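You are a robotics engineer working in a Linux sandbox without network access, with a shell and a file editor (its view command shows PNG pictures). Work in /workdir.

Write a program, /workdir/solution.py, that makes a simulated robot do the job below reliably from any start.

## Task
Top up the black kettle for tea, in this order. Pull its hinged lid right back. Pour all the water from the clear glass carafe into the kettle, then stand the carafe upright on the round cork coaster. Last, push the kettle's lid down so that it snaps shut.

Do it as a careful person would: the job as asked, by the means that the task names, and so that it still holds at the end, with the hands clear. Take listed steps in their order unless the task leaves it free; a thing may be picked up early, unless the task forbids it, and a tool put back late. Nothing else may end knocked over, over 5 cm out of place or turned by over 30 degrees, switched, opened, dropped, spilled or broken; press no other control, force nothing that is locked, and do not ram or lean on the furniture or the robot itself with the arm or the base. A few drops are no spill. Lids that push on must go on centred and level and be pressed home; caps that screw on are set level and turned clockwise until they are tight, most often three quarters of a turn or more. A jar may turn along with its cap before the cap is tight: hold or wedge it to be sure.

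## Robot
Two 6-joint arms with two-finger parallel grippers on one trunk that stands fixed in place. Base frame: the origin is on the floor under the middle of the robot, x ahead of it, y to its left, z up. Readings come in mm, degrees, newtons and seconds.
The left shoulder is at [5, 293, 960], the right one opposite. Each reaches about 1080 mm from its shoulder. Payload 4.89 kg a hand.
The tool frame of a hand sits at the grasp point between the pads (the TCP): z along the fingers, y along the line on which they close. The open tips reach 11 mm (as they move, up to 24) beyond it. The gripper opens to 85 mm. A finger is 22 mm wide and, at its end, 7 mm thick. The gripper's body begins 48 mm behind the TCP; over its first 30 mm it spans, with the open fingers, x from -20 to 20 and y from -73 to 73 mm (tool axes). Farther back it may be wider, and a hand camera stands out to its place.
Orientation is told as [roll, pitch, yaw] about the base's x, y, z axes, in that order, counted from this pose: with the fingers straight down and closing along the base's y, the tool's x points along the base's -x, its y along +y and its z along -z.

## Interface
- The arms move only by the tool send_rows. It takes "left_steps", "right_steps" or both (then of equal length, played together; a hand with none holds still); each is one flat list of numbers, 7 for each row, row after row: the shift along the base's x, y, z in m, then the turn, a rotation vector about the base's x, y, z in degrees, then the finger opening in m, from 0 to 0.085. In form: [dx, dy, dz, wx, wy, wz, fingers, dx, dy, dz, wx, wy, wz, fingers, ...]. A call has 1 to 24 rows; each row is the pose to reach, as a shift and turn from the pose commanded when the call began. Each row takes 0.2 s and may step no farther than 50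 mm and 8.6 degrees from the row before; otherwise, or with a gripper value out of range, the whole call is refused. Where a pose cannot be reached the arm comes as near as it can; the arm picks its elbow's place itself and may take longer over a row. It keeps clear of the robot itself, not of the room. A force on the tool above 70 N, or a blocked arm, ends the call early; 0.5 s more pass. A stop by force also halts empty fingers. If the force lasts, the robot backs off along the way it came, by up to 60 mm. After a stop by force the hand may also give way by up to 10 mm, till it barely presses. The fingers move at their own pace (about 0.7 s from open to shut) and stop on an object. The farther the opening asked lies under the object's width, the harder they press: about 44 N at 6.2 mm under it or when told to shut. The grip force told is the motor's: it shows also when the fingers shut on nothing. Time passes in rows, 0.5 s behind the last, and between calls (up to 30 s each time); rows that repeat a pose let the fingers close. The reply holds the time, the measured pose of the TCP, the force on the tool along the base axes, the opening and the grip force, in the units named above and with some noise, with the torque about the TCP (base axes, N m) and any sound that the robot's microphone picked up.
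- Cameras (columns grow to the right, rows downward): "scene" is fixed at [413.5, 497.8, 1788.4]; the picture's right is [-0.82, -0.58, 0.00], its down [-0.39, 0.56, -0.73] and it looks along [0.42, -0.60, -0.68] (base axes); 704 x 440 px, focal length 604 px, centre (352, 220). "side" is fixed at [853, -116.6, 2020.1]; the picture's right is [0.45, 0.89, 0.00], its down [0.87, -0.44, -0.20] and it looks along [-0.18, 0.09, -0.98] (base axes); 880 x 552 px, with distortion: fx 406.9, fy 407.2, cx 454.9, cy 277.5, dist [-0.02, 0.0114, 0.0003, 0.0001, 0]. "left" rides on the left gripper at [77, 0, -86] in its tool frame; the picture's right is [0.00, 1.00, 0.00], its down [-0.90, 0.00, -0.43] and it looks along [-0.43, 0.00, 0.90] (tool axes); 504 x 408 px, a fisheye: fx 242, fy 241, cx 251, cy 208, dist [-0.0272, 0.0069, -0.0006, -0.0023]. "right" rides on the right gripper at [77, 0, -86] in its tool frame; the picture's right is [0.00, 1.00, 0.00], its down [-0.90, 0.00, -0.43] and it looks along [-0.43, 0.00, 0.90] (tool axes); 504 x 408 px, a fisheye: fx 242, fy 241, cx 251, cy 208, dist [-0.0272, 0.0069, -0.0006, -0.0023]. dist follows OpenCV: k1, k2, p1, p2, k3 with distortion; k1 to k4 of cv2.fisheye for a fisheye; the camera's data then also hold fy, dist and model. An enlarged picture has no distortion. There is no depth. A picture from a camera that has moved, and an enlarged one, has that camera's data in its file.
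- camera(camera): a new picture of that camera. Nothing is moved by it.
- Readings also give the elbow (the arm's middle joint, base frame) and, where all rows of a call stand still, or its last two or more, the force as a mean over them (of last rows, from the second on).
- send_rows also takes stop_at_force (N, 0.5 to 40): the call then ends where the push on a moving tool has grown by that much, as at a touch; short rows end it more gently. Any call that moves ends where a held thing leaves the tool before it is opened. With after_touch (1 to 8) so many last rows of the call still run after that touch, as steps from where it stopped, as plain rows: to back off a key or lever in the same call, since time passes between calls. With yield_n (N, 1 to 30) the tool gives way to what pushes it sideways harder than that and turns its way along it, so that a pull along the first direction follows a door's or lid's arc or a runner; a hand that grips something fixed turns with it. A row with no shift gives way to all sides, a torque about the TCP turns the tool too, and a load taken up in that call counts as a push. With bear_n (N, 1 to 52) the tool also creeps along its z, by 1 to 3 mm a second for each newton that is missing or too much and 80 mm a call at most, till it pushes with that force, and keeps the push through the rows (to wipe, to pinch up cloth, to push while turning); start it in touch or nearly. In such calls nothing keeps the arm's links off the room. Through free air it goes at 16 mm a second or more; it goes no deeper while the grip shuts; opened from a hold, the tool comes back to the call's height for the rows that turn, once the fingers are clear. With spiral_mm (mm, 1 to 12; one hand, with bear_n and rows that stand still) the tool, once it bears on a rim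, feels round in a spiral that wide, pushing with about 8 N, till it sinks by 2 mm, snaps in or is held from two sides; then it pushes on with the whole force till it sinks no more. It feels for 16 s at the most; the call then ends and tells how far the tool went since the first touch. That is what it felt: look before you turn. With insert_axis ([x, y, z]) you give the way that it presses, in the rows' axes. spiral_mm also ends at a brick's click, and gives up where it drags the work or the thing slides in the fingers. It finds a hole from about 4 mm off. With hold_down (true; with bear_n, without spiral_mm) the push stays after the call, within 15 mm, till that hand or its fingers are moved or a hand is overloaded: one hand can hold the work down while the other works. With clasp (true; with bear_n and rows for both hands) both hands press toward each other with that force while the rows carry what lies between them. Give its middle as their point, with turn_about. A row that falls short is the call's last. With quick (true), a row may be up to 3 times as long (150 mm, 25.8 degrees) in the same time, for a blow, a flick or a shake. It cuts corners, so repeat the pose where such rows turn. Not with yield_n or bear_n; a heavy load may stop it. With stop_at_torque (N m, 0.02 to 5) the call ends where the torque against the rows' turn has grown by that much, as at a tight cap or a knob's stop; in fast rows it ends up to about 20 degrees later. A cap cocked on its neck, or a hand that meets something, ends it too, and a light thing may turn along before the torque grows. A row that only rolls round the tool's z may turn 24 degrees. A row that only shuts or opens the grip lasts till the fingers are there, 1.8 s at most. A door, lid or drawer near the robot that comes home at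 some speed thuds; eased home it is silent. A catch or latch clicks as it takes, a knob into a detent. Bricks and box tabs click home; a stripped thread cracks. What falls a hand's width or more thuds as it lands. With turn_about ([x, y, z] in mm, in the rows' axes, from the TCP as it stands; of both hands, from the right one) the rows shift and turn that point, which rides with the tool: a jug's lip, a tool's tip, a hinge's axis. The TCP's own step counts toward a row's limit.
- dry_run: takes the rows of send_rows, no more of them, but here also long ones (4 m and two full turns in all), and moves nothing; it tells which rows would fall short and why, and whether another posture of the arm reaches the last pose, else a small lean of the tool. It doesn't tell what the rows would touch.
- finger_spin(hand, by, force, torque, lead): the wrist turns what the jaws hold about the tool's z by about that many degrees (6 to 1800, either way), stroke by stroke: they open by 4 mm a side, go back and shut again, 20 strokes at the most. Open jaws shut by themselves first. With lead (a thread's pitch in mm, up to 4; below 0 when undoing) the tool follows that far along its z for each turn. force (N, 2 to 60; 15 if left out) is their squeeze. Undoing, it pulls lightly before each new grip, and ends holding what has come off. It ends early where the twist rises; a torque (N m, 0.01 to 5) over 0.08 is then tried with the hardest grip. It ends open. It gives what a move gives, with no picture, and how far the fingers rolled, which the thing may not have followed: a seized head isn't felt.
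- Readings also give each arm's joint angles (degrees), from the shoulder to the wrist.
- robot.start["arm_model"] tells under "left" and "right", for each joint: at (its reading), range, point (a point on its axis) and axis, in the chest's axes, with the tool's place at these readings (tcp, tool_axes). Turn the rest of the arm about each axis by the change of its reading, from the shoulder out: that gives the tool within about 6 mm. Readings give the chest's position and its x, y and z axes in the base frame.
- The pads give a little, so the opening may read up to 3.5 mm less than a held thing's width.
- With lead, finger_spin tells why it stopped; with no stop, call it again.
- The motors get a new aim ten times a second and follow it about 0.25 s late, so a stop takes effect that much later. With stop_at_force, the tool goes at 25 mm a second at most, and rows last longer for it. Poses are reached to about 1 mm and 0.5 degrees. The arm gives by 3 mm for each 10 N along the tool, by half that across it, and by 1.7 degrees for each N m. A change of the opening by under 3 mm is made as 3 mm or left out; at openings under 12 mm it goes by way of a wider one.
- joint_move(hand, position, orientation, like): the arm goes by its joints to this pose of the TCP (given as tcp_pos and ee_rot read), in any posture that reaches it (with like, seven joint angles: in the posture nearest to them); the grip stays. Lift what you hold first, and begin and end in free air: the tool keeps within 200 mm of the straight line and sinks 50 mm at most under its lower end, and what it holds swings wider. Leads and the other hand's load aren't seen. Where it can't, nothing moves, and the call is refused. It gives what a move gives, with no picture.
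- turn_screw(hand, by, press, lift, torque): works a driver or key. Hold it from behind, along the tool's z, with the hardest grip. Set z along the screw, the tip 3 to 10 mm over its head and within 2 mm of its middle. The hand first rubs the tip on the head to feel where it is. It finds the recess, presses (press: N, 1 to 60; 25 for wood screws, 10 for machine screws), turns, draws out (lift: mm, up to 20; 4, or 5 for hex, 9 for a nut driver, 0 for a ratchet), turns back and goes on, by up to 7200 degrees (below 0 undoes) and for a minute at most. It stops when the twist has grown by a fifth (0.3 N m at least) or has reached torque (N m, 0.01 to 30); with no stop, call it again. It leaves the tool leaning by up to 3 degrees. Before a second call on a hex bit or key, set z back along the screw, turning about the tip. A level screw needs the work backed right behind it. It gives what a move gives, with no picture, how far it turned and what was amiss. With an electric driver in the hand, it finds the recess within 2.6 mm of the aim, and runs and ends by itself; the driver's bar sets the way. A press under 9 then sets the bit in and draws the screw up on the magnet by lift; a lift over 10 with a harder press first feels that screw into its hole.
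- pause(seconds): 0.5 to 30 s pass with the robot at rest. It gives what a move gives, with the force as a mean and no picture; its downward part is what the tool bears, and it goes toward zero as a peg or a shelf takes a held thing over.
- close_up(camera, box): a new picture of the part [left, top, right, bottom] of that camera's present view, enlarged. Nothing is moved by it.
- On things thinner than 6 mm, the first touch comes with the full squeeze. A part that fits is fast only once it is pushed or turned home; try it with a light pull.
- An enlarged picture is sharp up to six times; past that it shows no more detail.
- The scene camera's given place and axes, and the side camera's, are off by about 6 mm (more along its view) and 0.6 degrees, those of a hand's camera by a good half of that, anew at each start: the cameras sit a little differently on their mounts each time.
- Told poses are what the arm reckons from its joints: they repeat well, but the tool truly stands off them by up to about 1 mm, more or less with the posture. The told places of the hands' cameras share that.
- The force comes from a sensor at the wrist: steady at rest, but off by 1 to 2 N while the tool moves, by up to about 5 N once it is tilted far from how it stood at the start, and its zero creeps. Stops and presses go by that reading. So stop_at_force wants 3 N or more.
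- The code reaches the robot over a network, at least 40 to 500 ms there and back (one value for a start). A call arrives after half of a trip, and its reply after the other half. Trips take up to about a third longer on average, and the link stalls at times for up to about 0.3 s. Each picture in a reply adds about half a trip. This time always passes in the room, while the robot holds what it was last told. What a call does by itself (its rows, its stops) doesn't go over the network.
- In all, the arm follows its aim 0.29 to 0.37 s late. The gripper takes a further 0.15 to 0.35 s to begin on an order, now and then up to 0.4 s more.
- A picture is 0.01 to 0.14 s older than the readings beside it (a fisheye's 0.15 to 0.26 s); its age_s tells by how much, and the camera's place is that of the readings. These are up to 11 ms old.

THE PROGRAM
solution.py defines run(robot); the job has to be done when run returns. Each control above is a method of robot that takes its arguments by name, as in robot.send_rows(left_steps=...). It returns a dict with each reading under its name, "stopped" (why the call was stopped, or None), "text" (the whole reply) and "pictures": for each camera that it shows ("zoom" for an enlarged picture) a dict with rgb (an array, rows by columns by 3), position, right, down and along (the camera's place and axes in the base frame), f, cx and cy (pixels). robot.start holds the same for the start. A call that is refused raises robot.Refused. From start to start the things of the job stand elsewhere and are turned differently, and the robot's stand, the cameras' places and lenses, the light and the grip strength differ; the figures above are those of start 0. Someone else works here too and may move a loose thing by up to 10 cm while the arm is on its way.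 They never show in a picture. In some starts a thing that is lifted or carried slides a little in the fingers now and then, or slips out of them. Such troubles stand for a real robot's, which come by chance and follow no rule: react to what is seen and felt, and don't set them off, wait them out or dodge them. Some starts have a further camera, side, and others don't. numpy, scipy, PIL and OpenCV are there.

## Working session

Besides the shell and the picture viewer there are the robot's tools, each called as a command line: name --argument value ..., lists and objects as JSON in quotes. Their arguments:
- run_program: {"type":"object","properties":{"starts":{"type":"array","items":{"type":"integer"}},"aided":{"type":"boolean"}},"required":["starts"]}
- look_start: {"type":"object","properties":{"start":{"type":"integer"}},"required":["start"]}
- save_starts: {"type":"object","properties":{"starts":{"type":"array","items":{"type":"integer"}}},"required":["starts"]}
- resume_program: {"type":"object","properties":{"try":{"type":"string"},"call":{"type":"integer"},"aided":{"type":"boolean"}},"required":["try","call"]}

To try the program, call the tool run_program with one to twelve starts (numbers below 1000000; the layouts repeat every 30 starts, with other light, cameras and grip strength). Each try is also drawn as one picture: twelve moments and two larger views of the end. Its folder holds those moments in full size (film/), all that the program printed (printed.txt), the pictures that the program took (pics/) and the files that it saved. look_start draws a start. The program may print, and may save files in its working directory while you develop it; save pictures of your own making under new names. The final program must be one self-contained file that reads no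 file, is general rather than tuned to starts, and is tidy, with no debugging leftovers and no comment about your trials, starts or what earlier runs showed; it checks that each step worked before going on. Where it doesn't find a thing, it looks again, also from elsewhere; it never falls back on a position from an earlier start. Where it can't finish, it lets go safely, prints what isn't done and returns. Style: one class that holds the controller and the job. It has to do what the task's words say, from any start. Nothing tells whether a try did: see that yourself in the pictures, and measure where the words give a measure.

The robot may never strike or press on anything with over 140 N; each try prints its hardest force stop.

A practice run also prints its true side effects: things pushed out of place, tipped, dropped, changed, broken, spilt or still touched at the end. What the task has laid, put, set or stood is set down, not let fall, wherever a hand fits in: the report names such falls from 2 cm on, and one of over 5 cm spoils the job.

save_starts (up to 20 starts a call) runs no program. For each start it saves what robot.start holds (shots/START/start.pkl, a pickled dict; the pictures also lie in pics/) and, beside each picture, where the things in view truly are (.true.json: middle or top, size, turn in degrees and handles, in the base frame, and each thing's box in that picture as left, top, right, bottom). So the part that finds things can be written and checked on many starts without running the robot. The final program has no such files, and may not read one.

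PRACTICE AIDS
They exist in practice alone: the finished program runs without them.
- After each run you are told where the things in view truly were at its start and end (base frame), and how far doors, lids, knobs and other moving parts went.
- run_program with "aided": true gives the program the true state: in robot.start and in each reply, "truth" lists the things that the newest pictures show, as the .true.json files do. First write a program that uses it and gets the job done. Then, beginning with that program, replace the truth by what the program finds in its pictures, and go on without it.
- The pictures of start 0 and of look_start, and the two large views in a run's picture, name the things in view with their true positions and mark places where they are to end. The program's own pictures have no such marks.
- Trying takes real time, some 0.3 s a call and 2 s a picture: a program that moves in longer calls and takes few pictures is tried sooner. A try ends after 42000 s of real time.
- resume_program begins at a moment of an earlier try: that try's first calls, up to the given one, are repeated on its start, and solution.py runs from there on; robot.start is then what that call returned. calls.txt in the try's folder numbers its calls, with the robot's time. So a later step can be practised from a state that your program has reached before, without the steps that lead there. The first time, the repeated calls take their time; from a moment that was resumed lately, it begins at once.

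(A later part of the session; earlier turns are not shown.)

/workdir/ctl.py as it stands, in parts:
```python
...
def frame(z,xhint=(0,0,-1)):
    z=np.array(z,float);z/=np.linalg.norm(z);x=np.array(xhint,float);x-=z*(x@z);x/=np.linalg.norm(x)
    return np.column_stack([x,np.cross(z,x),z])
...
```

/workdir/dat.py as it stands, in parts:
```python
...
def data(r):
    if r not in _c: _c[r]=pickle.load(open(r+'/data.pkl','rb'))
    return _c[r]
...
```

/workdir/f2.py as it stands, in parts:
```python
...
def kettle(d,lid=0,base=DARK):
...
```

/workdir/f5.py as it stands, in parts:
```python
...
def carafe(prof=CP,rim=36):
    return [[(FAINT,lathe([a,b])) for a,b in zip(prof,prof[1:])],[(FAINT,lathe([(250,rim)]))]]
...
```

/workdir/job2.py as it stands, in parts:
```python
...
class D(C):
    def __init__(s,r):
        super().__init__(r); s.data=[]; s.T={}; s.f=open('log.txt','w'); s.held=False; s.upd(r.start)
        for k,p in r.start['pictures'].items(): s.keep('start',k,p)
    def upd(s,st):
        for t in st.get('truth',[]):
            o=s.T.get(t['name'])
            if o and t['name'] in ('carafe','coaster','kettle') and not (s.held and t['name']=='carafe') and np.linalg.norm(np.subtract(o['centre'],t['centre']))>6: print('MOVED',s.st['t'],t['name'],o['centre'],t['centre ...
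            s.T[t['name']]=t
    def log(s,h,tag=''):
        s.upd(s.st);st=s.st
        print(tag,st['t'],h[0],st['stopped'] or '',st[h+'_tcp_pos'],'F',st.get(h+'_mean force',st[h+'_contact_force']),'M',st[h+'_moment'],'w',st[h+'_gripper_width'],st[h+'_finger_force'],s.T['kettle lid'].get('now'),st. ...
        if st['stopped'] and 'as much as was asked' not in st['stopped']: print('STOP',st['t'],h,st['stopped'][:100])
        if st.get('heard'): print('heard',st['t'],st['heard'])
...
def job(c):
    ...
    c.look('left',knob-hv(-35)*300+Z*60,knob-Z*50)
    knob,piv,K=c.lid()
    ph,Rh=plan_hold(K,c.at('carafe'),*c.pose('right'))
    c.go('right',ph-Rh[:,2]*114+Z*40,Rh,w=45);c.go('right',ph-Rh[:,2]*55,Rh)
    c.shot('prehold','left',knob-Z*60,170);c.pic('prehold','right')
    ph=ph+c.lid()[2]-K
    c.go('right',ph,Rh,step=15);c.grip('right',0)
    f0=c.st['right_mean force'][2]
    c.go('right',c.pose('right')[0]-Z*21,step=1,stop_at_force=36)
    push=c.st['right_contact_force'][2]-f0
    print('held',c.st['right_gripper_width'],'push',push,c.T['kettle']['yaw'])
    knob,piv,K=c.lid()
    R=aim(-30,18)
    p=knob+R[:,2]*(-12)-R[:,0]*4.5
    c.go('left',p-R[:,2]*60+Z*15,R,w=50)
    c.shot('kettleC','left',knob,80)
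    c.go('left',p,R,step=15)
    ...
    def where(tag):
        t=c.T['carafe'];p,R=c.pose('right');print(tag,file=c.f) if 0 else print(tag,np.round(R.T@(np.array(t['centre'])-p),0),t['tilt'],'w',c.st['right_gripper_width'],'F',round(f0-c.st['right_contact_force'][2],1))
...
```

```bash
cd /workdir && cat f4.py f5.py f6.py f7.py dat.py
```

```text
from f2 import *
from functools import lru_cache
from multiprocessing import Pool
M=shifts();G=kettle(KD)
@lru_cache(50)
def GL(a): return kettle(KD,a,HIDDEN)
def one(r):
    vs=[V(r,t,c) for t,c in (('far kettle','left'),('far kettle','right'),('kettleA','left'),('kettleB','left'))]
    k,_=ktruth(vs[0])
    def dr(x,v):
        m=np.r_[M[r,v['hand']][:3],x[4:7] if v['hand']=='left' else x[7:10]]
        return draw(G,v,m,placed(x))
    x,m=fit(vs,dr,np.r_[k+[3,-3,2,2],np.zeros(6)],[20,20,20,10]+[.4]*6,(8,6,4,3,2,1.5,1.2,1,1))
    mounts={'left':np.r_[M[r,'left'][:3],x[4:7]],'right':np.r_[M[r,'right'][:3],x[7:10]]}
    out=f'{r[-8:]} {x-np.r_[k,np.zeros(6)]} {np.round(m,2)}\n';D={}
    for tag in ('prehold','kettleC','open','prekettle','prepour','openA','openC','ajar','shut'):
        v=V(r,tag,'left');kt,lid=ktruth(v);dbg=[]
        y,m=fit([v],lambda y,v:draw(GL(y[4]),v,mounts['left'],placed(y)),np.r_[x[:4],82 if lid>40 else 1],[10,10,.1,3,5],debug=dbg)
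        D[tag]=np.r_[y-np.r_[kt,lid],m]
        if r==RUNS[7]: cv2.imwrite(f'view/k_{tag}.png',overlay(dbg)[0])
    print(out,end='',flush=True);return x[2],mounts,D
if __name__=='__main__':
    with Pool(2) as p: D=p.map(one,RUNS)
    pickle.dump(dict(zip(RUNS,[d[:2] for d in D])),open('mounts.pkl','wb'))
    for tag in D[0][2]:
        a=np.array([d[2][tag] for d in D]);print(tag,a.mean(0),a.std(0),abs(a).max(0),a[:,-1].min())
from f2 import *
MM=pickle.load(open('mounts.pkl','rb'))
CP=[(0,48.5),(112,48.5),(188,26.5),(205,26.5),(250,36)]
def carafe(prof=CP,rim=36):
    return [[(FAINT,lathe([a,b])) for a,b in zip(prof,prof[1:])],[(FAINT,lathe([(250,rim)]))]]
def cfoot(v):
    t=v['truth']['carafe'];return np.array(t['centre'])-125*Z
if __name__=='__main__':
    ims=[]
    for r in (RUNS[0],RUNS[4],RUNS[7]):
        for tag,c in (('far carafe','left'),('far carafe','right'),('carafeA','right'),('carafeC','left')):
            v=V(r,tag,c);dbg=[];f=cfoot(v)
            x,m=fit([v],lambda x,v:draw(carafe(),v,MM[r][1][c],lambda p:p+x),f,[.01]*3,(1,),dbg)
            im=overlay(dbg,2,.8)[0];u=int(project(v,f+125*Z,MM[r][1][c])[0]*2);u=np.clip(u,240,1008-240)
            ims.append(im[:,u-240:u+240])
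    cv2.imwrite('view/a.png',tile(ims[:8],4,1000))
from f5 import *
import lib
from multiprocessing import Pool
M=shifts()
def wide(r,h,half=150,cv=150):
    e=get(r,'survey',h);p=e['pic']
    t=np.tan(half/242);a=np.tan((cv-half-208)/242);b=np.tan((cv+half-208)/242)
    f=504/max(2*t,b-a);q=dict(p,f=f,cx=252,cy=-a*f);q.pop('model');q.pop('fy')
    u,v=np.meshgrid(np.arange(504)+.5,np.arange(504)+.5)
    uv=lib.project(p,lib.ray(q,np.stack([u,v],-1))*100+p['position']).astype(np.float32)-.5
    q['rgb']=cv2.remap(p['rgb'],uv[...,0],uv[...,1],cv2.INTER_CUBIC)
    v=make_view(q,h,e['tool'][h]);v['truth']=e['truth'];return v
def fields(image,blur):
    gy,gx=np.gradient(image);g=gx+1j*gy;m=np.abs(g);u=g/np.hypot(m,1.5*np.median(m))
    return [ndimage.gaussian_filter(w,blur).astype(np.complex64) for w in (u,u*u)]
def scan(views,mounts,model,centres,offsets,blur,gap=5):
    S=np.zeros((len(views),len(centres),len(offsets)))
    for k,v in enumerate(views):
        F=np.array(fields(v['image'],blur));m=mounts[v['hand']];H,W=v['image'].shape
        for i,c in enumerate(centres):
            G=[[(s,p+c) for s,p in g] for g in model];cloud=np.vstack([p for g in G for _,p in g])
            mid=project(v,cloud.mean(0),m)
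            if not (-60<mid[0]<W+60 and -60<mid[1]<H+60): continue
            e=trace(draw(G,v,m),(W,H),gap)
            if len(e)<10: continue
            a,b=e[:,0].astype(int),e[:,1].astype(int)
            P=cloud[a]+e[:,2:3]*(cloud[b]-cloud[a]);t=(project(v,cloud[b],m)-project(v,cloud[a],m))@[1,1j];n=-1j*t/abs(t)
            faint=e[:,3]==FAINT;w=np.conj(np.where(faint,n*n,n*e[:,3]))
            px=np.rint(project(v,P+offsets[:,None],m)).astype(int)
            S[k,i]=(F[faint*1,np.clip(px[...,1],0,H-1),np.clip(px[...,0],0,W-1)]*w).real.mean(1)
    return (centres[:,None]+offsets).reshape(-1,3),S.reshape(len(views),-1)
def peaks(P,S,n=3,rad=30):
    out=[];S=S.copy()
    for _ in range(n):
        i=S.argmax();out.append((P[i],S[i]));S[np.linalg.norm(P-P[i],axis=1)<rad]=-9
    return out
def carafe2():
    return [[(FAINT,lathe([a,b])) for a,b in zip(CP,CP[1:])],[(FAINT,lathe([(250,35)]))]]
def one(r):
    vs=[wide(r,h) for h in ('left','right')];mt={h:M[r,h] for h in ('left','right')};t=time.time()
    k=ktruth(vs[0])[0][:3];G=kettle(KD)[0];body=[[G[0],G[1],G[10]]]
    g=np.arange(-45,46,10.)
    P,S=scan(vs,mt,body,box(np.arange(550,1200,100),np.arange(-450,600,100),[750,850,950]),box(g,g,g),2,6)
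    pk=peaks(P,S.mean(0),2,60);s=f'{r[-8:]} K {pk[0][0]-k} {pk[0][1]:.2f} {pk[1][1]:.2f} {pk[1][0]-k} {time.time()-t:.1f}'
    g=np.arange(-38,39,4.);t=time.time();f=cfoot(vs[0])
    P,S=scan(vs,MM[r][1],carafe2(),box(np.arange(520,1200,80),np.arange(-600,500,80),MM[r][0]),box(g,g,0),.8,3)
    pk=peaks(P,S.mean(0),3);s+=f' | C {pk[0][0]-f} {pk[0][1]:.2f} {pk[1][1]:.2f} {pk[1][0]-f} {time.time()-t:.1f}'
    vs=[V(r,'far carafe',h) for h in ('left','right')];g=np.arange(-19,20,2.)
    P,S=scan(vs,MM[r][1],carafe2(),box(np.arange(-80,81,40),np.arange(-80,81,40),0)+[f[0],f[1],MM[r][0]],box(g,g,0),1.2,5)
    pk=peaks(P,S.mean(0),3,12);s+=f' | Z {pk[0][0]-f} {pk[0][1]:.2f} {pk[1][1]:.2f}'
    print(s,flush=True)
if __name__=='__main__':
    with Pool(2) as p: p.map(one,RUNS)
    cv2.imwrite('view/a.png',tile([show(wide(r,h)['rgb']) for r in RUNS[:3] for h in ('left','right')],3,504))
from f6 import *
def tint(v):
    v=dict(v);l=np.log(cv2.GaussianBlur(v['rgb'],(0,0),1.)+12);v['image']=l[...,2]-l[...,0];return v
COASTER=[[(DARK,lathe([(0,50),(6,50)]))]]
def one(r):
    mt=MM[r][1];top=MM[r][0];ims=[]
    vs=[tint(wide(r,h)) for h in ('left','right')];o=np.array(vs[0]['truth']['coaster']['centre'])-3*Z
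    g=np.arange(-38,39,4.)
    P,S=scan(vs,mt,COASTER,box(np.arange(520,1200,80),np.arange(-600,500,80),top),box(g,g,0),1,3)
    pk=peaks(P,S.mean(0),2,40);s=f'{r[-8:]} W {(pk[0][0]-o)[:2]} {pk[0][1]:.2f} {pk[1][1]:.2f}'
    g=np.arange(-19,20,2.)
    for name,tags in (('far',[('far coaster','right')]),('hov',[('hover','left')]),('hov2',[('hover2','left')]),('stood',[('stood','left'),('stood','right')])):
        vs=[tint(V(r,*t)) for t in tags];o=np.array(vs[0]['truth']['coaster']['centre'])-3*Z
        P,S=scan(vs,mt,COASTER,box(np.arange(-80,81,40),np.arange(-80,81,40),0)+[o[0],o[1],top],box(g,g,0),1.2,5)
        pk=peaks(P,S.mean(0),2,20)
        x,m=fit(vs,lambda x,v:draw(COASTER,v,mt[v['hand']],lambda p:p+x),pk[0][0],[5,5,.01],(2,1.5,1,1))
        s+=f' | {name} {(x-o)[:2].round(1)} {pk[0][1]:.2f} {pk[1][1]:.2f}'
    s+='\n        ';C=carafe2()
    for name,tags in (('A',[('carafeA','left'),('carafeA','right')]),('C',[('carafeC','left')]),('stood',[('stood','left'),('stood','right')]),('sl',[('stood','left')]),('sr',[('stood','right')])):
        vs=[V(r,*t) for t in tags];f=cfoot(vs[0])
        P,S=scan(vs,mt,C,box(np.arange(-80,81,40),np.arange(-80,81,40),0)+[f[0],f[1],top+f[2]-845],box(g,g,0),1.2,5)
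        pk=peaks(P,S.mean(0),2,12)
        x,m=fit(vs,lambda x,v:draw(C,v,mt[v['hand']],lambda p:p+x),pk[0][0],[5,5,.01],(3,2.5,2,2,2))
        s+=f' | {name} {(x-f)[:2].round(1)} {pk[0][1]:.2f} {pk[1][1]:.2f}'
    s+='\n        '
    for tag in ('held0','prepour','hover','hover2'):
        v=V(r,tag,'left');o,R=v['tools']['right'];t=v['truth']['carafe'];true=R.T@(np.array(t['centre'])-o)
        def model(x): Q=R@turn(Y*x[3])@R.T;return [[(s,(p-196*Z)@Q.T+o+R@x[:3]) for s,p in g] for g in C]
        best=[]
        for a in np.arange(-8,8.1,1):
            P,S=scan([v],mt,model([0,0,0,a]),np.zeros((1,3)),box(np.arange(-6,10.1,1),0,np.arange(-35,25,1))@R.T,1.2,5)
            best.append((S[0].max(),np.r_[R.T@P[S[0].argmax()],a]))
        sc,x0=max(best,key=lambda b:b[0]);dbg=[]
        x,m=fit([v],lambda x,v:draw(model(x),v,mt['left']),x0,[3,.5,5,2],(3,2.5,2,2,2),dbg)
        s+=f' | {tag} {(x[:3]+turn(Y*x[3])@[71,0,0]-true).round(1)} a{x[3]:.1f}/{t["tilt"]} {sc:.2f}'
        if r==RUNS[0]: ims+=overlay(dbg,2,.8)
    if ims: cv2.imwrite('view/a.png',tile(ims,2,900))
    print(s,flush=True)
if __name__=='__main__':
    with Pool(2) as p: p.map(one,RUNS)
import pickle,glob,numpy as np
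RUNS=sorted(glob.glob('/workdir/runs/009_*')+glob.glob('/workdir/runs/010_*'))
_c={}
def data(r):
    if r not in _c: _c[r]=pickle.load(open(r+'/data.pkl','rb'))
    return _c[r]
def get(r,tag,cam):
    return [e for e in data(r) if e['tag']==tag and e['cam']==cam][-1]
```

```bash
cd /workdir && ls runs runs/010_start1 && cat runs/010_start1/log.txt | cut -c1-200 && cat lib.py dm.py
```

```text
runs:
002_start0
003_start3
004_start13
005_start13
006_start30
006_start32
006_start35
006_start37
007_start30
007_start35
007_start37
008_start30
008_start35
008_start37
009_start11
009_start30
009_start35
009_start8
010_start1
010_start10
010_start2
010_start4
010_start5
010_start6
010_start7
010_start9

runs/010_start1:
calls.txt
data.pkl
film
film.png
log.txt
pics
printed.txt
solution.py
 2.0 l  [457.4, 161.4, 1363.6] F [-0.7, -1.3, -0.9] M [0.09, -0.05, 0.1] w 85.2 0.0 -0.0 
 4.1 r  [462.1, -196.3, 1363.7] F [0.4, -0.7, -1.2] M [0.15, -0.03, 0.11] w 85.2 0.0 -0.0 
 9.3 l  [796.2, 248.6, 1153.0] F [-2.5, -2.1, 0.0] M [0.16, -0.03, 0.43] w 85.2 0.0 -0.0 
 11.6 l  [723.9, 132.1, 1152.8] F [-0.2, -1.9, -1.9] M [0.03, -0.06, 0.23] w 85.2 0.0 -0.0 
 13.5 l  [745.7, 208.8, 1170.3] F [-0.9, -1.6, -0.6] M [0.06, 0.02, 0.23] w 85.2 0.0 -0.0 
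 17.3 r  [869.4, -54.2, 1185.3] F [-0.2, -0.6, -1.3] M [0.19, -0.04, -0.01] w 45.2 0.2 -0.0 
 18.8 r  [885.4, -28.6, 1093.3] F [0.0, -0.7, -0.6] M [0.16, 0.02, 0.03] w 45.2 0.1 -0.0 
 20.9 r  [898.4, -4.3, 1046.4] F [0.3, -0.2, -0.5] M [0.08, 0.05, 0.01] w 45.2 0.1 -0.0 
grip 22.8 r  [898.3, -4.5, 1046.4] F [0.24, -0.96, -0.2] M [-0.15, -0.03, 0.14] w 24.0 31.8 -0.0 
 28.0 r  [897.8, -5.0, 1046.1] F [0.6, -1.4, 29.8] M [0.05, 0.04, 0.09] w 24.0 32.0 -0.0 
 30.4 l  [843.4, 135.4, 1124.5] F [-1.6, -1.5, -1.3] M [-0.03, -0.06, 0.28] w 50.4 0.0 -0.0 
 32.5 l  [891.9, 105.6, 1090.4] F [-1.6, -2.6, -0.8] M [0.07, 0.01, 0.41] w 50.4 0.2 -0.0 
grip 34.5 l  [892.0, 105.5, 1090.1] F [-2.22, -3.51, -1.05] M [-0.03, -0.05, 0.43] w 23.6 31.7 -0.0 
 40.5 l  [892.2, 98.1, 1104.7] F [-1.3, -1.2, -1.5] M [0.01, -0.14, 0.3] w 23.6 32.0 10.5 
 41.5 r  [898.1, -5.0, 1045.6] F [-1.7, -2.8, 0.9] M [0.24, -0.21, 0.09] w 24.0 32.5 10.5 
grip 43.3 r  [898.2, -4.4, 1044.6] F [-0.34, -1.08, -0.78] M [0.17, -0.05, 0.0] w 44.8 0.0 10.5 
 45.0 r  [884.1, -28.4, 1093.3] F [0.0, -0.5, -1.1] M [0.16, 0.01, 0.01] w 44.8 0.0 10.5 
 46.4 r  [870.5, -54.2, 1184.9] F [0.3, -0.2, -0.5] M [0.1, 0.05, 0.02] w 44.8 0.1 10.4 
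 50.0 r  [461.8, -196.3, 1363.2] F [-0.6, -1.6, -0.8] M [0.23, -0.07, 0.16] w 84.8 0.0 10.4 
 54.3 l  [892.0, 6.0, 1142.9] F [1.3, -1.0, 0.0] M [0.36, -0.01, 0.2] w 23.6 31.9 81.7 
grip 57.2 l  [892.0, 6.0, 1143.0] F [1.0, -1.6, -1.67] M [0.15, 0.0, 0.24] w 50.4 0.0 82.0 
 58.5 l  [833.5, -11.2, 1178.7] F [0.7, -1.6, -1.8] M [0.12, 0.0, 0.19] w 50.4 0.1 82.0 
 61.5 l  [746.8, 208.9, 1193.6] F [-1.1, -2.1, -1.4] M [0.04, -0.08, 0.31] w 85.2 0.1 82.0 
 63.8 l  [603.9, 56.9, 1311.7] F [0.0, -1.7, -1.2] M [0.1, 0.03, 0.16] w 85.2 0.1 82.0 
 66.6 r  [884.8, -221.1, 1219.6] F [-0.3, -0.9, -1.0] M [0.15, -0.09, 0.1] w 84.8 0.0 82.0 
 69.5 r  [938.0, -204.6, 1040.8] F [0.0, -0.5, 0.3] M [0.01, 0.14, 0.1] w 84.8 0.1 82.0 
 71.1 r  [1000.0, -184.7, 1040.8] F [-0.5, -1.4, -0.1] M [0.02, 0.08, 0.2] w 84.8 0.0 82.0 
 73.3 r  [1058.8, -167.2, 1041.3] F [-0.7, -1.1, -0.5] M [0.04, 0.01, 0.16] w 84.8 0.1 82.0 
wait 74.4 r  [1058.7, -167.3, 1041.2] F [-0.46, -0.97, -0.79] M [0.07, -0.06, 0.14] w 84.8 0.1 82.0 
grip 77.1 r  [1058.7, -166.9, 1041.6] F [-1.58, -0.08, -0.92] M [0.11, -0.01, 0.19] w 56.0 31.2 82.0 
 79.6 r  [1058.8, -167.4, 1110.3] F [-0.3, -0.4, -10.4] M [0.04, -0.02, 0.05] w 55.5 31.7 82.0 
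wait 80.7 r  [1059.1, -167.5, 1110.4] F [-0.48, -0.49, -10.21] M [0.03, 0.0, 0.07] w 55.5 31.9 82.0 
 83.5 l  [734.2, 296.3, 1315.0] F [-1.6, -1.0, -0.3] M [0.11, -0.15, 0.2] w 85.2 0.0 82.0 
 89.0 r  [749.4, 146.0, 1113.0] F [0.4, -0.2, -10.1] M [0.08, 0.03, 0.05] w 55.5 31.6 82.0 
 94.0 r  [830.3, 138.0, 1119.8] F [0.7, 0.3, -9.8] M [-0.71, -0.61, 0.01] w 55.5 31.8 82.0 
 99.9 r  [841.3, 129.1, 1124.3] F [0.4, 0.5, -7.5] M [-0.49, -0.41, 0.0] w 55.5 30.9 82.0 
 105.5 r  [855.0, 113.3, 1135.3] F [-0.1, 0.0, -5.9] M [-0.27, -0.28, 0.0] w 55.5 31.6 82.0 
wait 108.2 r  [855.0, 113.3, 1135.4] F [0.06, 0.0, -5.89] M [-0.27, -0.27, 0.0] w 55.5 31.7 82.0 
 113.9 r  [748.9, 144.9, 1112.7] F [0.4, 0.4, -6.2] M [0.11, 0.0, 0.0] w 55.5 31.3 82.0 
wait 115.1 r  [749.1, 144.8, 1112.7] F [0.4, 0.32, -5.9] M [0.12, 0.0, 0.01] w 55.5 30.9 82.0 
 119.9 r  [606.4, -225.6, 1106.9] F [0.6, 0.6, -5.2] M [0.02, 0.11, -0.02] w 55.5 30.9 82.0 
 122.7 l  [520.7, -0.9, 1211.2] F [-2.0, -0.7, 0.3] M [0.14, -0.16, 0.22] w 85.2 0.0 82.0 
 124.2 r  [605.8, -224.3, 1097.3] F [0.6, 0.1, -5.6] M [0.06, 0.04, 0.05] w 55.5 31.1 82.0 
 125.8 r  [605.3, -225.2, 1058.4] F [0.0, 0.1, -5.0] M [0.01, 0.13, 0.0] w 55.5 30.5 82.0 
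 129.5 r stopped in row 14 (right hand): the force on the tool changed by as much as was asked; the commanded pose now lies on the row's line, as far along as the tool got [604.4, -225.2, 1047.9] F [-
wait 130.7 r  [604.4, -225.3, 1048.1] F [0.09, 0.19, -5.54] M [0.04, 0.08, 0.01] w 55.5 30.8 82.0 
grip 132.8 r  [604.7, -224.8, 1048.0] F [0.24, -0.01, -1.74] M [0.12, -0.02, 0.04] w 85.2 0.0 82.0 
 134.4 r  [547.2, -265.0, 1047.9] F [0.4, -0.4, -0.6] M [0.08, 0.04, 0.09] w 85.2 0.2 82.0 
 136.6 r  [456.6, -329.3, 1225.5] F [-0.4, -0.9, -0.7] M [0.17, -0.03, 0.05] w 85.2 0.1 82.0 
 139.1 r  [461.6, -195.9, 1363.1] F [-0.6, -0.6, -0.7] M [0.11, -0.1, 0.07] w 85.2 0.1 82.0 
 141.5 l  [715.1, 134.2, 1194.0] F [-0.4, -2.2, -2.3] M [0.05, -0.14, 0.25] w 85.2 0.0 82.0 
 143.4 l  [746.1, 208.9, 1193.7] F [-1.0, -2.2, -0.7] M [0.1, 0.04, 0.3] w 85.2 0.2 82.0 
 146.2 l  [835.5, -11.4, 1179.8] F [0.4, -2.5, -2.3] M [0.21, -0.08, 0.29] w 50.4 0.0 82.0 
 148.3 l  [891.8, 4.7, 1143.3] F [1.2, -2.3, -1.4] M [0.14, 0.09, 0.29] w 50.4 0.1 82.0 
grip 150.3 l  [891.7, 4.6, 1143.4] F [1.01, -2.31, -1.66] M [0.2, 0.08, 0.25] w 23.6 32.1 82.0 
 155.2 l  [892.1, 103.4, 1094.7] F [-2.5, -4.8, -0.6] M [0.12, -0.02, 0.43] w 23.6 32.0 2.4 
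grip 157.0 l  [892.6, 104.1, 1094.0] F [-1.28, -3.0, -0.97] M [0.06, -0.01, 0.35] w 50.4 0.0 2.8 
 158.2 l  [843.1, 132.3, 1128.4] F [-1.4, -2.5, -1.6] M [0.02, -0.11, 0.37] w 50.4 0.1 2.8 
 160.2 l  [869.4, 117.0, 1138.5] F [-1.7, -2.1, -1.5] M [0.01, -0.05, 0.34] w 0.0 26.2 2.8 
 161.4 l  [886.1, 107.5, 1114.2] F [-1.0, -1.9, -1.1] M [0.02, -0.02, 0.29] w 0.0 25.7 2.8 
 166.8 l  [885.5, 109.0, 1104.7] F [1.5, 0.5, 18.3] M [-0.13, -0.37, 0.34] w 0.0 21.4 -0.0 click
 167.8 l  [887.4, 106.7, 1120.5] F [-1.4, -2.2, -1.8] M [0.01, -0.09, 0.35] w 0.0 25.4 -0.0 
 169.1 l  [842.3, 131.9, 1129.1] F [-1.1, -2.2, -1.3] M [0.02, -0.04, 0.33] w 49.6 0.0 -0.0 
 173.3 l  [458.5, 160.2, 1364.2] F [-0.1, -1.1, -1.1] M [0.08, 0.01, 0.1] w 85.2 0.1 -0.0 
import numpy as np, cv2, json
from scipy.spatial.transform import Rotation as Rot
R0=np.diag([-1.,1,-1])
def rot_of(rpy): return Rot.from_euler('xyz',rpy,degrees=True).as_matrix()@R0
def rpy_of(R): return Rot.from_matrix(R@R0.T).as_euler('xyz',degrees=True)
def project(p,P):
    P=np.asarray(P,float); d=P-np.asarray(p['position'])
    x=d@np.asarray(p['right']); y=d@np.asarray(p['down']); z=d@np.asarray(p['along'])
    m=p.get('model'); fy=p.get('fy',p['f'])
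    if m=='fisheye':
        r=np.hypot(x,y)+1e-9; t=np.arctan2(r,z); k=p['dist']; t2=t*t
        td=t*(1+t2*(k[0]+t2*(k[1]+t2*(k[2]+t2*k[3])))); a=x*td/r; b=y*td/r
    else:
        a=x/z;b=y/z
        if m is not None and 'dist' in p:
            k1,k2,p1,p2,k3=p['dist']; r2=a*a+b*b; s=1+r2*(k1+r2*(k2+r2*k3))
            a,b=a*s+2*p1*a*b+p2*(r2+2*a*a), b*s+p1*(r2+2*b*b)+2*p2*a*b
    return np.stack([p['f']*a+p['cx'],fy*b+p['cy']],-1)
def ray(p,uv):
    uv=np.asarray(uv,float); a=(uv[...,0]-p['cx'])/p['f']; b=(uv[...,1]-p['cy'])/p.get('fy',p['f'])
    m=p.get('model')
    if m=='fisheye':
        td=np.hypot(a,b)+1e-9; t=td.copy(); k=p['dist']
        for _ in range(10):
            t2=t*t; t=td/(1+t2*(k[0]+t2*(k[1]+t2*(k[2]+t2*k[3]))))
        x=np.sin(t)*a/td;y=np.sin(t)*b/td;z=np.cos(t)
    else:
        x,y=a,b
        if m is not None and 'dist' in p:
            k1,k2,p1,p2,k3=p['dist']
            for _ in range(8):
                r2=x*x+y*y; s=1+r2*(k1+r2*(k2+r2*k3))
                x,y=(a-2*p1*x*y-p2*(r2+2*x*x))/s,(b-p1*(r2+2*y*y)-2*p2*x*y)/s
        z=np.ones_like(x)
    d=x[...,None]*np.asarray(p['right'])+y[...,None]*np.asarray(p['down'])+z[...,None]*np.asarray(p['along'])
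    return d/np.linalg.norm(d,axis=-1,keepdims=True)
def hit(p,uv,z):
    d=ray(p,uv); o=np.asarray(p['position']); return o+d*((z-o[2])/d[...,2])[...,None]
def load(path):
    p=json.load(open(path.replace('.png','.json'))); p['rgb']=cv2.imread(path)[...,::-1].copy(); return p
def fk(m,q):
    R=np.eye(3);t=np.zeros(3);pts=[];axs=[]
    for i in range(7):
        a=np.array(m['axis'][i]);c=np.array(m['point'][i])
        pts.append(R@c+t);axs.append(R@a)
        if not a.any(): continue
        Ri=Rot.from_rotvec(a/np.linalg.norm(a)*np.radians(q[i]-m['at'][i])).as_matrix()
        t=t+R@(c-Ri@c);R=R@Ri
    return R@np.array(m['tcp'])+t+[0,0,960],R@np.array(m['tool_axes']).T,np.array(pts)+[0,0,960],np.array(axs)
def ik(m,p,R,q0,n=60):
    q=np.array(q0,float);lo,hi=np.array(m['range']).T
    for _ in range(n):
        pp,RR,pts,axs=fk(m,q)
        e=np.r_[p-pp,200*Rot.from_matrix(R@RR.T).as_rotvec()]
        if np.linalg.norm(e)<0.05: break
        J=np.vstack([np.cross(axs,pp-pts).T,200*axs.T])
        dq=np.degrees(J.T@np.linalg.solve(J@J.T+25*np.eye(6),e))
        q=np.clip(q+dq*min(1,20/np.abs(dq).max()),lo,hi)
    return q,np.linalg.norm(e)
def frame(z,xhint):
    z=np.array(z,float);z/=np.linalg.norm(z);x=np.array(xhint,float);x-=z*(x@z);x/=np.linalg.norm(x)
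    return np.column_stack([x,np.cross(z,x),z])
import sys,pickle,cv2,numpy as np
def tile(ims,cols,H):
    ims=[cv2.resize(im,(int(im.shape[1]*H/im.shape[0]),H),interpolation=cv2.INTER_AREA if H<im.shape[0] else cv2.INTER_CUBIC) for im in ims]
    rows=[np.hstack(ims[i:i+cols]) for i in range(0,len(ims),cols)]
    W=max(r.shape[1] for r in rows)
    return np.vstack([np.pad(r,((0,0),(0,W-r.shape[1]),(0,0))) for r in rows])
def show(rgb,g=0.6,label=None):
    im=np.ascontiguousarray((255*(rgb[...,::-1]/255.)**g).astype(np.uint8))
    if label: cv2.putText(im,label,(4,16),0,0.55,(0,255,255),1)
    return im
if __name__=='__main__':
    out,cols,H,tags=sys.argv[1],int(sys.argv[2]),int(sys.argv[3]),sys.argv[4].split(',')
    ims=[]
    for r in sys.argv[5:]:
        for e in pickle.load(open(f'runs/{r}/data.pkl','rb')):
            if e['tag'] in tags or e['tag']+':'+e['cam'] in tags: ims.append(show(e['pic']['rgb'],0.6,r[4:]+' '+e['tag']+' '+e['cam']))
    cv2.imwrite(out,tile(ims,cols,H))
```

View /workdir/start0/pics/000_scene.png

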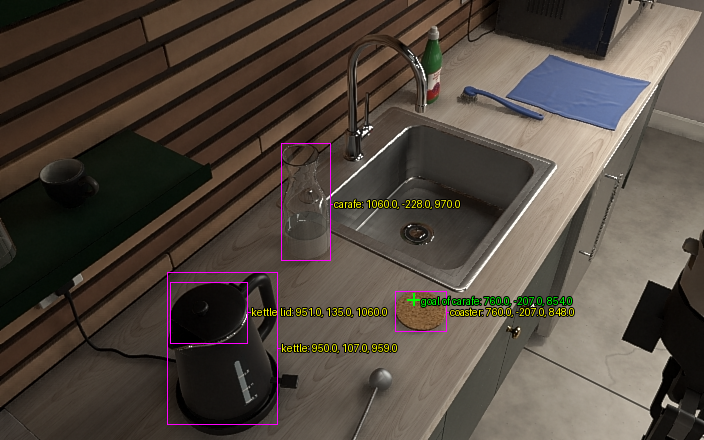

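```bash
cd /workdir && cat > final.py <<'EOF'
"""Top up the kettle from the carafe.

The right hand holds the kettle down while the left pulls the lid back by its knob. The right hand
pours the carafe out and stands it on the coaster; the left lowers the lid and presses it shut.
Things are found by laying the outlines of solid models over the edges in the hand cameras' pictures.

Units are mm, degrees and N. A pose is a position and a matrix whose columns are its axes.
"""
import cv2
import numpy as np
from scipy import ndimage
from scipy.spatial.transform import Rotation

X, Y, Z = np.eye(3)
LEFT, RIGHT = HANDS = 'left', 'right'


# ---------------------------------------------------------------------------------------- geometry

def turn(vector):
    return Rotation.from_rotvec(vector, degrees=True).as_matrix()


def turn_between(first, second):
    return Rotation.from_matrix(second @ first.T).as_rotvec(degrees=True)


def toward(heading):
    return turn(heading * Z) @ X


def heading_of(vector):
    return np.degrees(np.arctan2(vector[1], vector[0]))


def apart(first, second):
    """Level distance."""
    return np.linalg.norm(first[..., :2] - second[..., :2], axis=-1)


def aim(heading, pitch=0):
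    """Tool axes with the fingers pointing that way and closing level, the camera underneath."""
    return turn(heading * Z) @ turn((90 + pitch) * Y)


def behind(pose, back, up=0):
    return pose[0] - back * pose[1][:, 2] + up * Z, pose[1]


def blend(first, second, share):
    return (first[0] + share * (second[0] - first[0]),
            turn(share * turn_between(first[1], second[1])) @ first[1])


def swung(pose, pivot, vector):
    return pivot + turn(vector) @ (pose[0] - pivot), turn(vector) @ pose[1]


def grid(*values):
    return np.stack(np.meshgrid(*values, indexing='ij'), -1).reshape(-1, len(values)).astype(float)


def spaced(reach, step):
    return np.arange(-reach, reach + step / 2, step)


def lathe(*profile):
    """Points of a round solid, from its (height, radius) pairs."""
    circle = np.array([np.cos(a) * X + np.sin(a) * Y for a in np.radians(np.arange(0, 360, 7.5))])
    return np.vstack([height * Z + radius * circle for height, radius in profile])


# ------------------------------------------------------------------------------------------ models
# A model is a list of bodies, a body a list of convex parts, a part its shade and its points. The
# shade tells how a part stands out from what lies behind it; a hidden part only covers others.

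DARK, LIGHT, FAINT, HIDDEN = 1, -1, 0, None

# The kettle's frame stands on the worktop under its middle, with y toward the spout.
KETTLE_PROFILE = [(0, 88), (22, 88), (23, 78), (212, 61), (225, 35)]
HINGE = np.array([0, -62, 215.])
KNOB = np.array([0, 13, 238.])
HANDLE_TOP = np.array([0, -90, 196.])
RIM, LID_OPEN = 212, 82

CARAFE_PROFILE = [(0, 48.5), (112, 48.5), (188, 26.5), (205, 26.5), (250, 36)]
NECK = 196
CARAFE = [[(FAINT, lathe(*pair)) for pair in zip(CARAFE_PROFILE, CARAFE_PROFILE[1:])],
          [(FAINT, lathe((250, 35)))]]

COASTER_TOP = 6
COASTER = [[(DARK, lathe((0, 50), (COASTER_TOP, 50)))]]


def posed(model, position, axes=np.eye(3)):
    return [[(shade, points @ axes.T + position) for shade, points in body] for body in model]


def kettle_parts():
    """The parts of the power base, the jug, the spout with the handle, and the shut lid."""
    base = [lathe((0, 89.1), (23.5, 89.1))]
    jug = [lathe((23.5, 78.5), (110, 70.4), (170, 64.1), (212.4, 56.8))]
    spout = np.array([(0, 79.2, 212.4), (28, 54, 212.4), (-28, 54, 212.4), (0, 62, 180.8)])
    ball = 11.1 * lathe(*[(np.sin(a), np.cos(a)) for a in np.radians(spaced(90, 15))])[::2]
    handle = [(0, -58, 192.9), (0, -99, 196.6), (0, -113.3, 190), (0, -122.5, 174.4),
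              (0, -126.7, 82.6), (0, -114.5, 63.8), (0, -70, 49)]
    bars = [np.vstack([ball + start, ball + end]) for start, end in zip(handle, handle[1:])]
    plug = np.minimum(lathe((209.1, 54), (216, 54)), [np.inf, 36.7, np.inf])
    cover = np.minimum(lathe((214.5, 57.7), (216.7, 57.7), (223.1, 38.1), (224.9, 11.5)),
                       [np.inf, 41.2, np.inf])
    stem = lathe((222, 5.4), (234.7, 5.4)) + 12 * Y
    head = lathe((233.7, 8.5), (235.7, 11.5), (240.5, 11.5), (243, 8.5)) + 12 * Y
    return base, jug, [spout] + bars, [plug, cover, stem, head]


BASE, JUG, FITTINGS, LID = kettle_parts()
KETTLE_BULK = [[(DARK, points) for points in BASE + JUG + LID[1:2]]]


def kettle_model(position, heading, lid, base=HIDDEN):
    lid_parts = [(points - HINGE) @ turn(lid * X).T + HINGE for points in LID]
    body = [(base, BASE[0])] + [(DARK, points) for points in JUG + FITTINGS + lid_parts]
    return posed([body], position, turn(heading * Z))


def pads_model():
    """The finger pads of a wide open gripper, in the tool's frame."""
    model = []
    for side in (-1, 1):
        face, back, outside = side * 42.5, side * 43.9, side * 49
        model += [[(LIGHT, grid(11, [back, outside], [-26.3, 8.5]))],
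                  [(DARK, grid([-11, 11], [face, back], -26.3))],
                  [(DARK, grid([-11, 11], face, [-26.3, 11])),
                   (HIDDEN, grid([-11, 11], [side * 42.8, outside], [-27, 10.5]))]]
    return model


SHOULDER = {LEFT: np.array([60, 420, 960.]), RIGHT: np.array([60, -420, 960.])}


def arm_balls(hand, pose, opening):
    """Balls (x, y, z, radius) that cover the hand, wrist and forearm; None if out of reach."""
    position, axes = pose
    side = np.sign(SHOULDER[hand][1])
    wrist = position - 242 * axes[:, 2] - SHOULDER[hand]
    ahead = toward(heading_of(wrist) + side * np.degrees(np.arcsin(134 / np.hypot(*wrist[:2]))))
    across = np.cross(Z, ahead)
    link = np.cross(axes[:, 2], across)
    bend = np.linalg.norm(link)
    if bend < 0.4:
        return None
    wrist = wrist - 100 * link / bend
    end = wrist - (wrist @ across) * across
    span = np.linalg.norm(end)
    if span > 806:
        return None
    rise = np.arcsin(end[2] / span) + np.arccos((425 ** 2 + span ** 2 - 392 ** 2) / (850 * span))
    elbow = 425 * (np.cos(rise) * ahead + np.sin(rise) * Z)
    arm = np.vstack([wrist + np.outer([-20, 20, 60], link / bend),
                     wrist + np.outer([45, 90, 155], side * across), np.linspace(end, elbow, 9)])
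    gripper = [(0, 0, -70, 32), (-44, 0, -95, 19), (-44, 0, -113, 19), (84, 9, -101, 21),
               (84, -9, -101, 21), (55, 0, -112, 14)] + [(0, 0, z, 39) for z in range(-125, -270, -28)]
    for s in (-1, 1):
        gripper += [(0, s * (opening / 2 + 17), -32, 17), (0, s * (opening / 3 + 33), -54, 18),
                    (0, s * (opening / 5 + 43), -75, 19)]
    gripper = np.array(gripper)
    return np.vstack([np.c_[gripper[:, :3] @ axes.T + position, gripper[:, 3]],
                      np.c_[arm + SHOULDER[hand], np.full(len(arm), 41)]])


def room_to_round(balls, foot, profile):
    """Least gap between balls and an upright round thing."""
    heights = np.arange(0, profile[-1][0] + 1, 5)
    outside = np.maximum(apart(balls, foot)[:, None] - np.interp(heights, *np.transpose(profile)), 0)
    return np.min(np.hypot(outside, balls[:, 2:3] - foot[2] - heights) - balls[:, 3:])


def room_between(first, second):
    return np.min(np.linalg.norm(first[:, None, :3] - second[:, :3], axis=2) - first[:, 3:] - second[:, 3])


# ------------------------------------------------------------------------------------------ vision
# A view is an enlarged picture with its camera's data. Its mount is the shift and the turn, in the
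# tool's axes, that make up for the way the camera sits on the hand.

def make_view(picture, hand, pose, mount):
    colours = picture['rgb'].astype(np.float32)
    brightness = np.log(colours @ np.float32([0.6, 0.3, 0.1]) + 12)
    return dict(hand=hand, pose=pose, mount=mount, colours=colours,
                image=cv2.GaussianBlur(brightness, (0, 0), 0.7),
                eye=np.array(picture['position']), f=picture['f'],
                axes=np.array([picture['right'], picture['down'], picture['along']]),
                centre=np.array([picture['cx'], picture['cy']]) - 0.5)


def tinted(view):
    """The view with blueness in the place of brightness, so that cork is dark."""
    colours = np.log(cv2.GaussianBlur(view['colours'], (0, 0), 1) + 12)
    return dict(view, image=colours[..., 2] - colours[..., 0])


def project(view, points):
    (position, axes), mount = view['pose'], view['mount']
    moved = (points - position) @ turn(axes @ mount[3:]).T + position + axes @ mount[:3]
    local = (moved - view['eye']) @ view['axes'].T
    return view['centre'] + view['f'] * local[..., :2] / np.maximum(local[..., 2:], 1)


def points_of(model):
    return np.vstack([points for body in model for _, points in body])


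def outline(view, model, gap):
    """Spots along the bodies' outlines: two point numbers, the share between them and the shade."""
    rows, count = [], 0
    for body in model:
        pixels = [project(view, points) for _, points in body]
        hulls = [cv2.convexHull(np.float32(p), returnPoints=False).ravel() for p in pixels]
        for part, (shade, points) in enumerate(body):
            if shade is not HIDDEN and len(hulls[part]) > 2:
                ring = np.append(hulls[part], hulls[part][0])
                run = np.append(0, np.cumsum(np.linalg.norm(np.diff(pixels[part][ring], axis=0), axis=1)))
                places = np.interp(np.arange(gap / 2, min(run[-1], 4000), gap), run, range(len(ring)))
                first, second, share = ring[places.astype(int)], ring[places.astype(int) + 1], places % 1
                spots = pixels[part][first] + share[:, None] * (pixels[part][second] - pixels[part][first])
                free = np.ones(len(spots), bool)
                for other in set(range(len(body))) - {part}:
                    corners = pixels[other][hulls[other]]
                    normals = outward(np.roll(corners, -1, 0) - corners)
                    free &= np.max(spots @ normals.T - np.sum(corners * normals, 1), 1) > -0.15
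                rows.append(np.c_[first + count, second + count, share, np.full(len(share), shade)][free])
            count += len(points)
    return np.vstack(rows)


def outward(sides):
    return sides[:, ::-1] * [1, -1] / (np.linalg.norm(sides, axis=1, keepdims=True) + 1e-9)


def spots_on(points, edges):
    """The spots of an outline on these points, and the outline's direction at each."""
    first, second = points[edges[:, 0].astype(int)], points[edges[:, 1].astype(int)]
    return first + edges[:, 2:3] * (second - first), second - first


def edge_fields(image, blur):
    """The direction of the edge at each pixel as a complex number: with, and without, its sign."""
    down, right = np.gradient(image)
    size = np.hypot(right, down)
    unit = (right + 1j * down) / np.hypot(size, 1.5 * np.median(size) + 1e-6)
    return np.array([np.pad(ndimage.gaussian_filter(field, blur), 1) for field in (unit, unit ** 2)])


def scan(views, models, offsets, blur):
    """How well each model, shifted by each offset, lies on the views' edges (up to 1)."""
    scores = np.zeros((len(models), len(offsets)))
    for view in views:
        fields, size = edge_fields(view['image'], blur), np.array(view['image'].shape[::-1])
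        for number, model in enumerate(models):
            points = points_of(model)
            if np.any(np.abs(project(view, points.mean(0)) - size / 2) > 0.7 * size):
                continue
            edges = outline(view, model, 4)
            normals = outward(spots_on(project(view, points), edges)[1]) @ [1, -1j]
            faint = edges[:, 3] == FAINT
            pixels = project(view, spots_on(points, edges)[0] + offsets[:, None])
            columns, rows = np.clip(np.rint(pixels) + 1, 0, size + 1).astype(int).transpose(2, 0, 1)
            found = fields[faint.astype(int), rows, columns]
            scores[number] += np.mean((found * np.where(faint, normals ** 2, normals * edges[:, 3])).real, 1)
    return scores / len(views)


def search(views, model, middle, reach, step, blur):
    """Places within reach (x, y, z) of the middle and the model's score at each, the best first."""
    cells = np.ceil(np.maximum(reach, 1) / 50)
    halves = np.array(reach) / cells
    centres = middle + grid(*[half * spaced(count - 1, 2) for half, count in zip(halves, cells)])
    offsets = grid(*[spaced(half, step) for half in halves])
    scores = scan(views, [posed(model, centre) for centre in centres], offsets, blur).ravel()
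    order = np.argsort(-scores)
    return (centres[:, None] + offsets).reshape(-1, 3)[order], scores[order]


def fit(views, scene, guess, spread, blurs):
    """Pull an outline onto the views' edges, with a reach that narrows from blur to blur.

    scene(values, view) gives the view and the model for these values, which lie within about spread
    of the guess. Returns the values and the least share of the outline that lies on edges in a view.
    """
    values, spread = np.array(guess, float), np.array(spread, float)
    for blur in blurs:
        matrix, pull, matches = np.diag(spread ** -2), (guess - values) / spread ** 2, []
        reach = spaced(int(2.5 * blur) + 3, 0.5)
        for view in views:
            trials = [scene(values + 0.01 * change, view) for change in np.eye(len(values) + 1, len(values), -1)]
            pixels = [project(seen, points_of(model)) for seen, model in trials]
            edges = outline(*trials[0], 4)
            spots = spots_on(pixels[0], edges)[0]
            edges = edges[np.all((spots > 3) & (spots < np.array(view['image'].shape[::-1]) - 4), 1)]
            spots, sides = spots_on(pixels[0], edges)
            normals = outward(sides)
            slopes = np.array([np.sum((spots_on(p, edges)[0] - spots) * normals, 1) / 0.01 for p in pixels[1:]])
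            strength = edge_strength(view['image'], spots, normals, edges[:, 3:], reach)
            weights = strength * np.exp(-0.5 * (reach / blur) ** 2)
            total = weights.sum(1)
            miss = weights @ reach / (total + 1e-9)
            trust = 0.3 * total / (total + 0.5) / (blur ** 2 + miss ** 2)
            matrix += (slopes * trust) @ slopes.T
            pull += 1.3 * slopes @ (trust * miss)
            matches.append(strength[:, np.abs(reach) <= 1].max(1).sum() / max(len(spots), 50))
        values += np.linalg.solve(matrix, pull)
    return values, min(matches)


def edge_strength(image, spots, normals, shades, reach):
    """How strong an edge of the right shade is along each spot's normal, relative to the strongest."""
    line = spots[:, None] + np.r_[reach[0] - 0.5, reach, reach[-1] + 0.5][:, None] * normals[:, None]
    band = line + spaced(3, 1.5)[:, None, None, None] * outward(normals)[:, None]
    profile = ndimage.map_coordinates(image, [band[..., 1], band[..., 0]], order=1, mode='nearest').mean(0)
    rise = profile[:, 2:] - profile[:, :-2]
    rise = np.where(shades == FAINT, 3 * np.abs(rise), np.maximum(rise * shades, 0))
    return rise ** 2 / (rise.max(1, keepdims=True) ** 2 + 0.05 ** 2)


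COARSE_TO_FINE = (8, 6, 4, 3, 2, 1.5, 1.2, 1, 1)


# ----------------------------------------------------------------------------------------- the job

class KettleJob:
    """Drives the two arms and their cameras through the job, and checks each step."""

    ATTEMPTS = 4
    WIDE_OPEN = 85
    WORK_MIDDLE = np.array([900, -50, 850.])
    WORK_REACH = (400, 500)
    MOVE_REACH = 130
    CARRY_HEIGHT = 70
    LOOKOUTS = [{LEFT: (350, 200, 1380), RIGHT: (350, -220, 1380)},
                {LEFT: (470, 330, 1330), RIGHT: (470, -380, 1330)},
                {LEFT: (430, 110, 1470), RIGHT: (430, -190, 1470)}]
    KNOB_AXES = aim(-30, 18)
    # Tilt of the carafe, and its lip's distance from the kettle's axis and height over the rim.
    LIP_PATH = np.array([(0, 130, 110), (30, 78, 80), (45, 55, 66), (60, 35, 54), (75, 26, 43),
                         (90, 25, 29), (100, 25, 23), (110, 25, 20)]).T

    def __init__(self, robot):
        self.robot, self.state = robot, robot.start
        self.opening = dict.fromkeys(HANDS, self.WIDE_OPEN)
        self.mount = {hand: np.zeros(6) for hand in HANDS}
        self.lens = {hand: self.read_lens(hand) for hand in HANDS}
        self.kettle = self.heading = self.lid = self.carafe = self.coaster = None
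        self.in_hand = None  # The held carafe's neck in the tool's frame, and its lean about the pads.
        self.push = 0.0  # The force with which the right hand holds the kettle down.
        self.poured = 0.0

    def run(self):
        steps = [('find the things', self.survey), ('open the lid', self.open_lid),
                 ('pour the water', self.pour), ('stand the carafe on the coaster', self.stand_carafe),
                 ('shut the lid', self.shut_lid)]
        for number, (name, step) in enumerate(steps):
            if not self.attempt(name, step):
                print('Not done:', ', '.join(name for name, _ in steps[number:]))
                return
        print('Done: the water is in the kettle, the carafe is on the coaster and the lid is shut.')

    def attempt(self, name, step):
        """Run a step; after a trouble let go, take the hands clear and begin it anew."""
        troubles = (RuntimeError, self.robot.Refused)
        for _ in range(self.ATTEMPTS):
            try:
                step()
                return True
            except troubles as trouble:
                print(f'Could not {name}: {trouble}')
            try:
                self.let_go()
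            except troubles as trouble:
                print(f'Could not take the hands clear: {trouble}')
        return False

    @staticmethod
    def require(condition, trouble):
        if not condition:
            raise RuntimeError(trouble)

    # ---- arms

    def pose(self, hand):
        rotation = Rotation.from_euler('xyz', self.state[hand + '_ee_rot'], degrees=True)
        return np.array(self.state[hand + '_tcp_pos']), rotation.as_matrix() @ turn(180 * Y)

    def width(self, hand):
        return self.state[hand + '_gripper_width']

    def upward_force(self, hand, seconds=0.5):
        self.state = self.robot.pause(seconds=seconds)
        return self.state[hand + '_mean force'][2]

    def move(self, hand, *poses, step=45, opening=None, exact=True, touch=None):
        """Go through the poses in rows of at most step. Tells whether a touch of that force ended it."""
        if opening is not None:
            self.opening[hand] = opening
        path = [self.pose(hand)]
        for pose in poses:
            last = path[-1]
            count = int(max(np.linalg.norm(pose[0] - last[0]) / step,
                            np.linalg.norm(turn_between(last[1], pose[1])) / 7.5)) + 1
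            path += [blend(last, pose, (row + 1) / count) for row in range(count)]
        for first in range(1, len(path), 24):
            part, (position, axes) = path[first:first + 24], self.pose(hand)
            rows = [np.r_[(p - position) / 1000, turn_between(axes, a), self.opening[hand] / 1000]
                    for p, a in part]
            options = {'stop_at_force': touch} if touch else {}
            self.state = self.robot.send_rows(**{hand + '_steps': np.ravel(rows).tolist()}, **options)
            if self.state['stopped']:
                self.require(touch, f'the {hand} arm was stopped: {self.state["stopped"]}')
                return True
            if exact and not touch:
                miss = np.linalg.norm(self.pose(hand)[0] - part[-1][0])
                self.require(miss < 8, f'the {hand} hand fell {miss:.0f} mm short')
        return False

    def rise(self, hand, height, **options):
        return self.move(hand, behind(self.pose(hand), 0, height), **options)

    def grip(self, hand, opening):
        """Drive the fingers to the opening; gives the width at which they end."""
        self.move(hand, *[self.pose(hand)] * 3, opening=opening, exact=False)
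        return self.width(hand)

    def release(self, hand):
        """Open the fingers where they hold something, and draw the hand straight back."""
        if hand == RIGHT and self.push:
            self.rise(RIGHT, 0.62 * self.push, exact=False)
            self.push = 0.0
        if self.opening[hand] < 45:
            self.grip(hand, np.clip(2 * self.width(hand), 45, self.WIDE_OPEN))
        self.move(hand, behind(self.pose(hand), 60), step=15, exact=False)

    def withdraw(self, hand):
        """Let go and take the hand back to its lookout."""
        lookout = self.LOOKOUTS[0][hand]
        if np.linalg.norm(self.pose(hand)[0] - lookout) > 150:
            self.release(hand)
            self.move(hand, behind(self.pose(hand), 55, 40), exact=False)
        self.look(hand, lookout, self.WORK_MIDDLE)

    def let_go(self):
        """Stand a held carafe back where it was taken from, and take both hands clear."""
        self.withdraw(LEFT)
        if self.holds_carafe():
            if self.tilt() > 10:
                self.tip(0, 5)
            axes = self.side_axes(self.carafe, 3)
            self.carry(self.carafe + (NECK + self.CARRY_HEIGHT) * Z, axes)
            self.set_down(self.carafe, axes)
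        self.in_hand = None
        self.withdraw(RIGHT)

    # ---- cameras

    def read_lens(self, hand):
        picture, (position, axes) = self.robot.start['pictures'][hand], self.pose(hand)
        return dict(eye=(picture['position'] - position) @ axes, f=picture['f'],
                    axes=np.array([picture['right'], picture['down'], picture['along']]) @ axes,
                    centre=np.array([picture['cx'], picture['cy']]), size=picture['rgb'].shape[1::-1])

    def look(self, hand, eye, target):
        """Bring the hand's camera to the eye, with the target in view clear of the fingers."""
        sight = target - eye
        axes = aim(heading_of(sight), np.degrees(np.arctan2(-sight[2], np.hypot(*sight[:2]))) + 8)
        self.move(hand, (eye - axes @ self.lens[hand]['eye'], axes), opening=self.WIDE_OPEN, exact=False)

    def zoom(self, hand, middle, radius):
        """A view of what lies within the radius of the middle."""
        lens, (position, axes) = self.lens[hand], self.pose(hand)
        sight = lens['axes'] @ ((middle - position) @ axes - lens['eye'])
        aside = np.hypot(*sight[:2]) + 1e-9
        centre = lens['centre'] + lens['f'] * np.arctan2(aside, sight[2]) * sight[:2] / aside
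        half = lens['f'] * np.arctan(radius / np.linalg.norm(sight))
        box = np.clip([centre - half, centre + half], 0, lens['size']).astype(int)
        picture = self.robot.close_up(camera=hand, box=box.ravel().tolist())['pictures']['zoom']
        return make_view(picture, hand, (position, axes), self.mount[hand])

    def from_lookouts(self, find, trouble):
        """Go from one pair of lookouts to the next till find succeeds there."""
        for lookout in self.LOOKOUTS:
            for hand in HANDS:
                self.look(hand, lookout[hand], self.WORK_MIDDLE)
            if find():
                return
        raise RuntimeError(trouble)

    def overview(self):
        return [self.zoom(hand, self.WORK_MIDDLE, 570) for hand in HANDS]

    def places_on_worktop(self, views, model):
        """The likeliest places of the model on the worktop, clear of the kettle and of each other."""
        middle = np.r_[self.WORK_MIDDLE[:2], self.kettle[2]]
        places = search(views, model, middle, (*self.WORK_REACH, 0), 4, 0.9)[0]
        places = places[apart(places, self.kettle) > 140]
        for _ in range(3):
            yield places[0]
            places = places[apart(places, places[0]) > 60]

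    # ---- finding things

    def survey(self):
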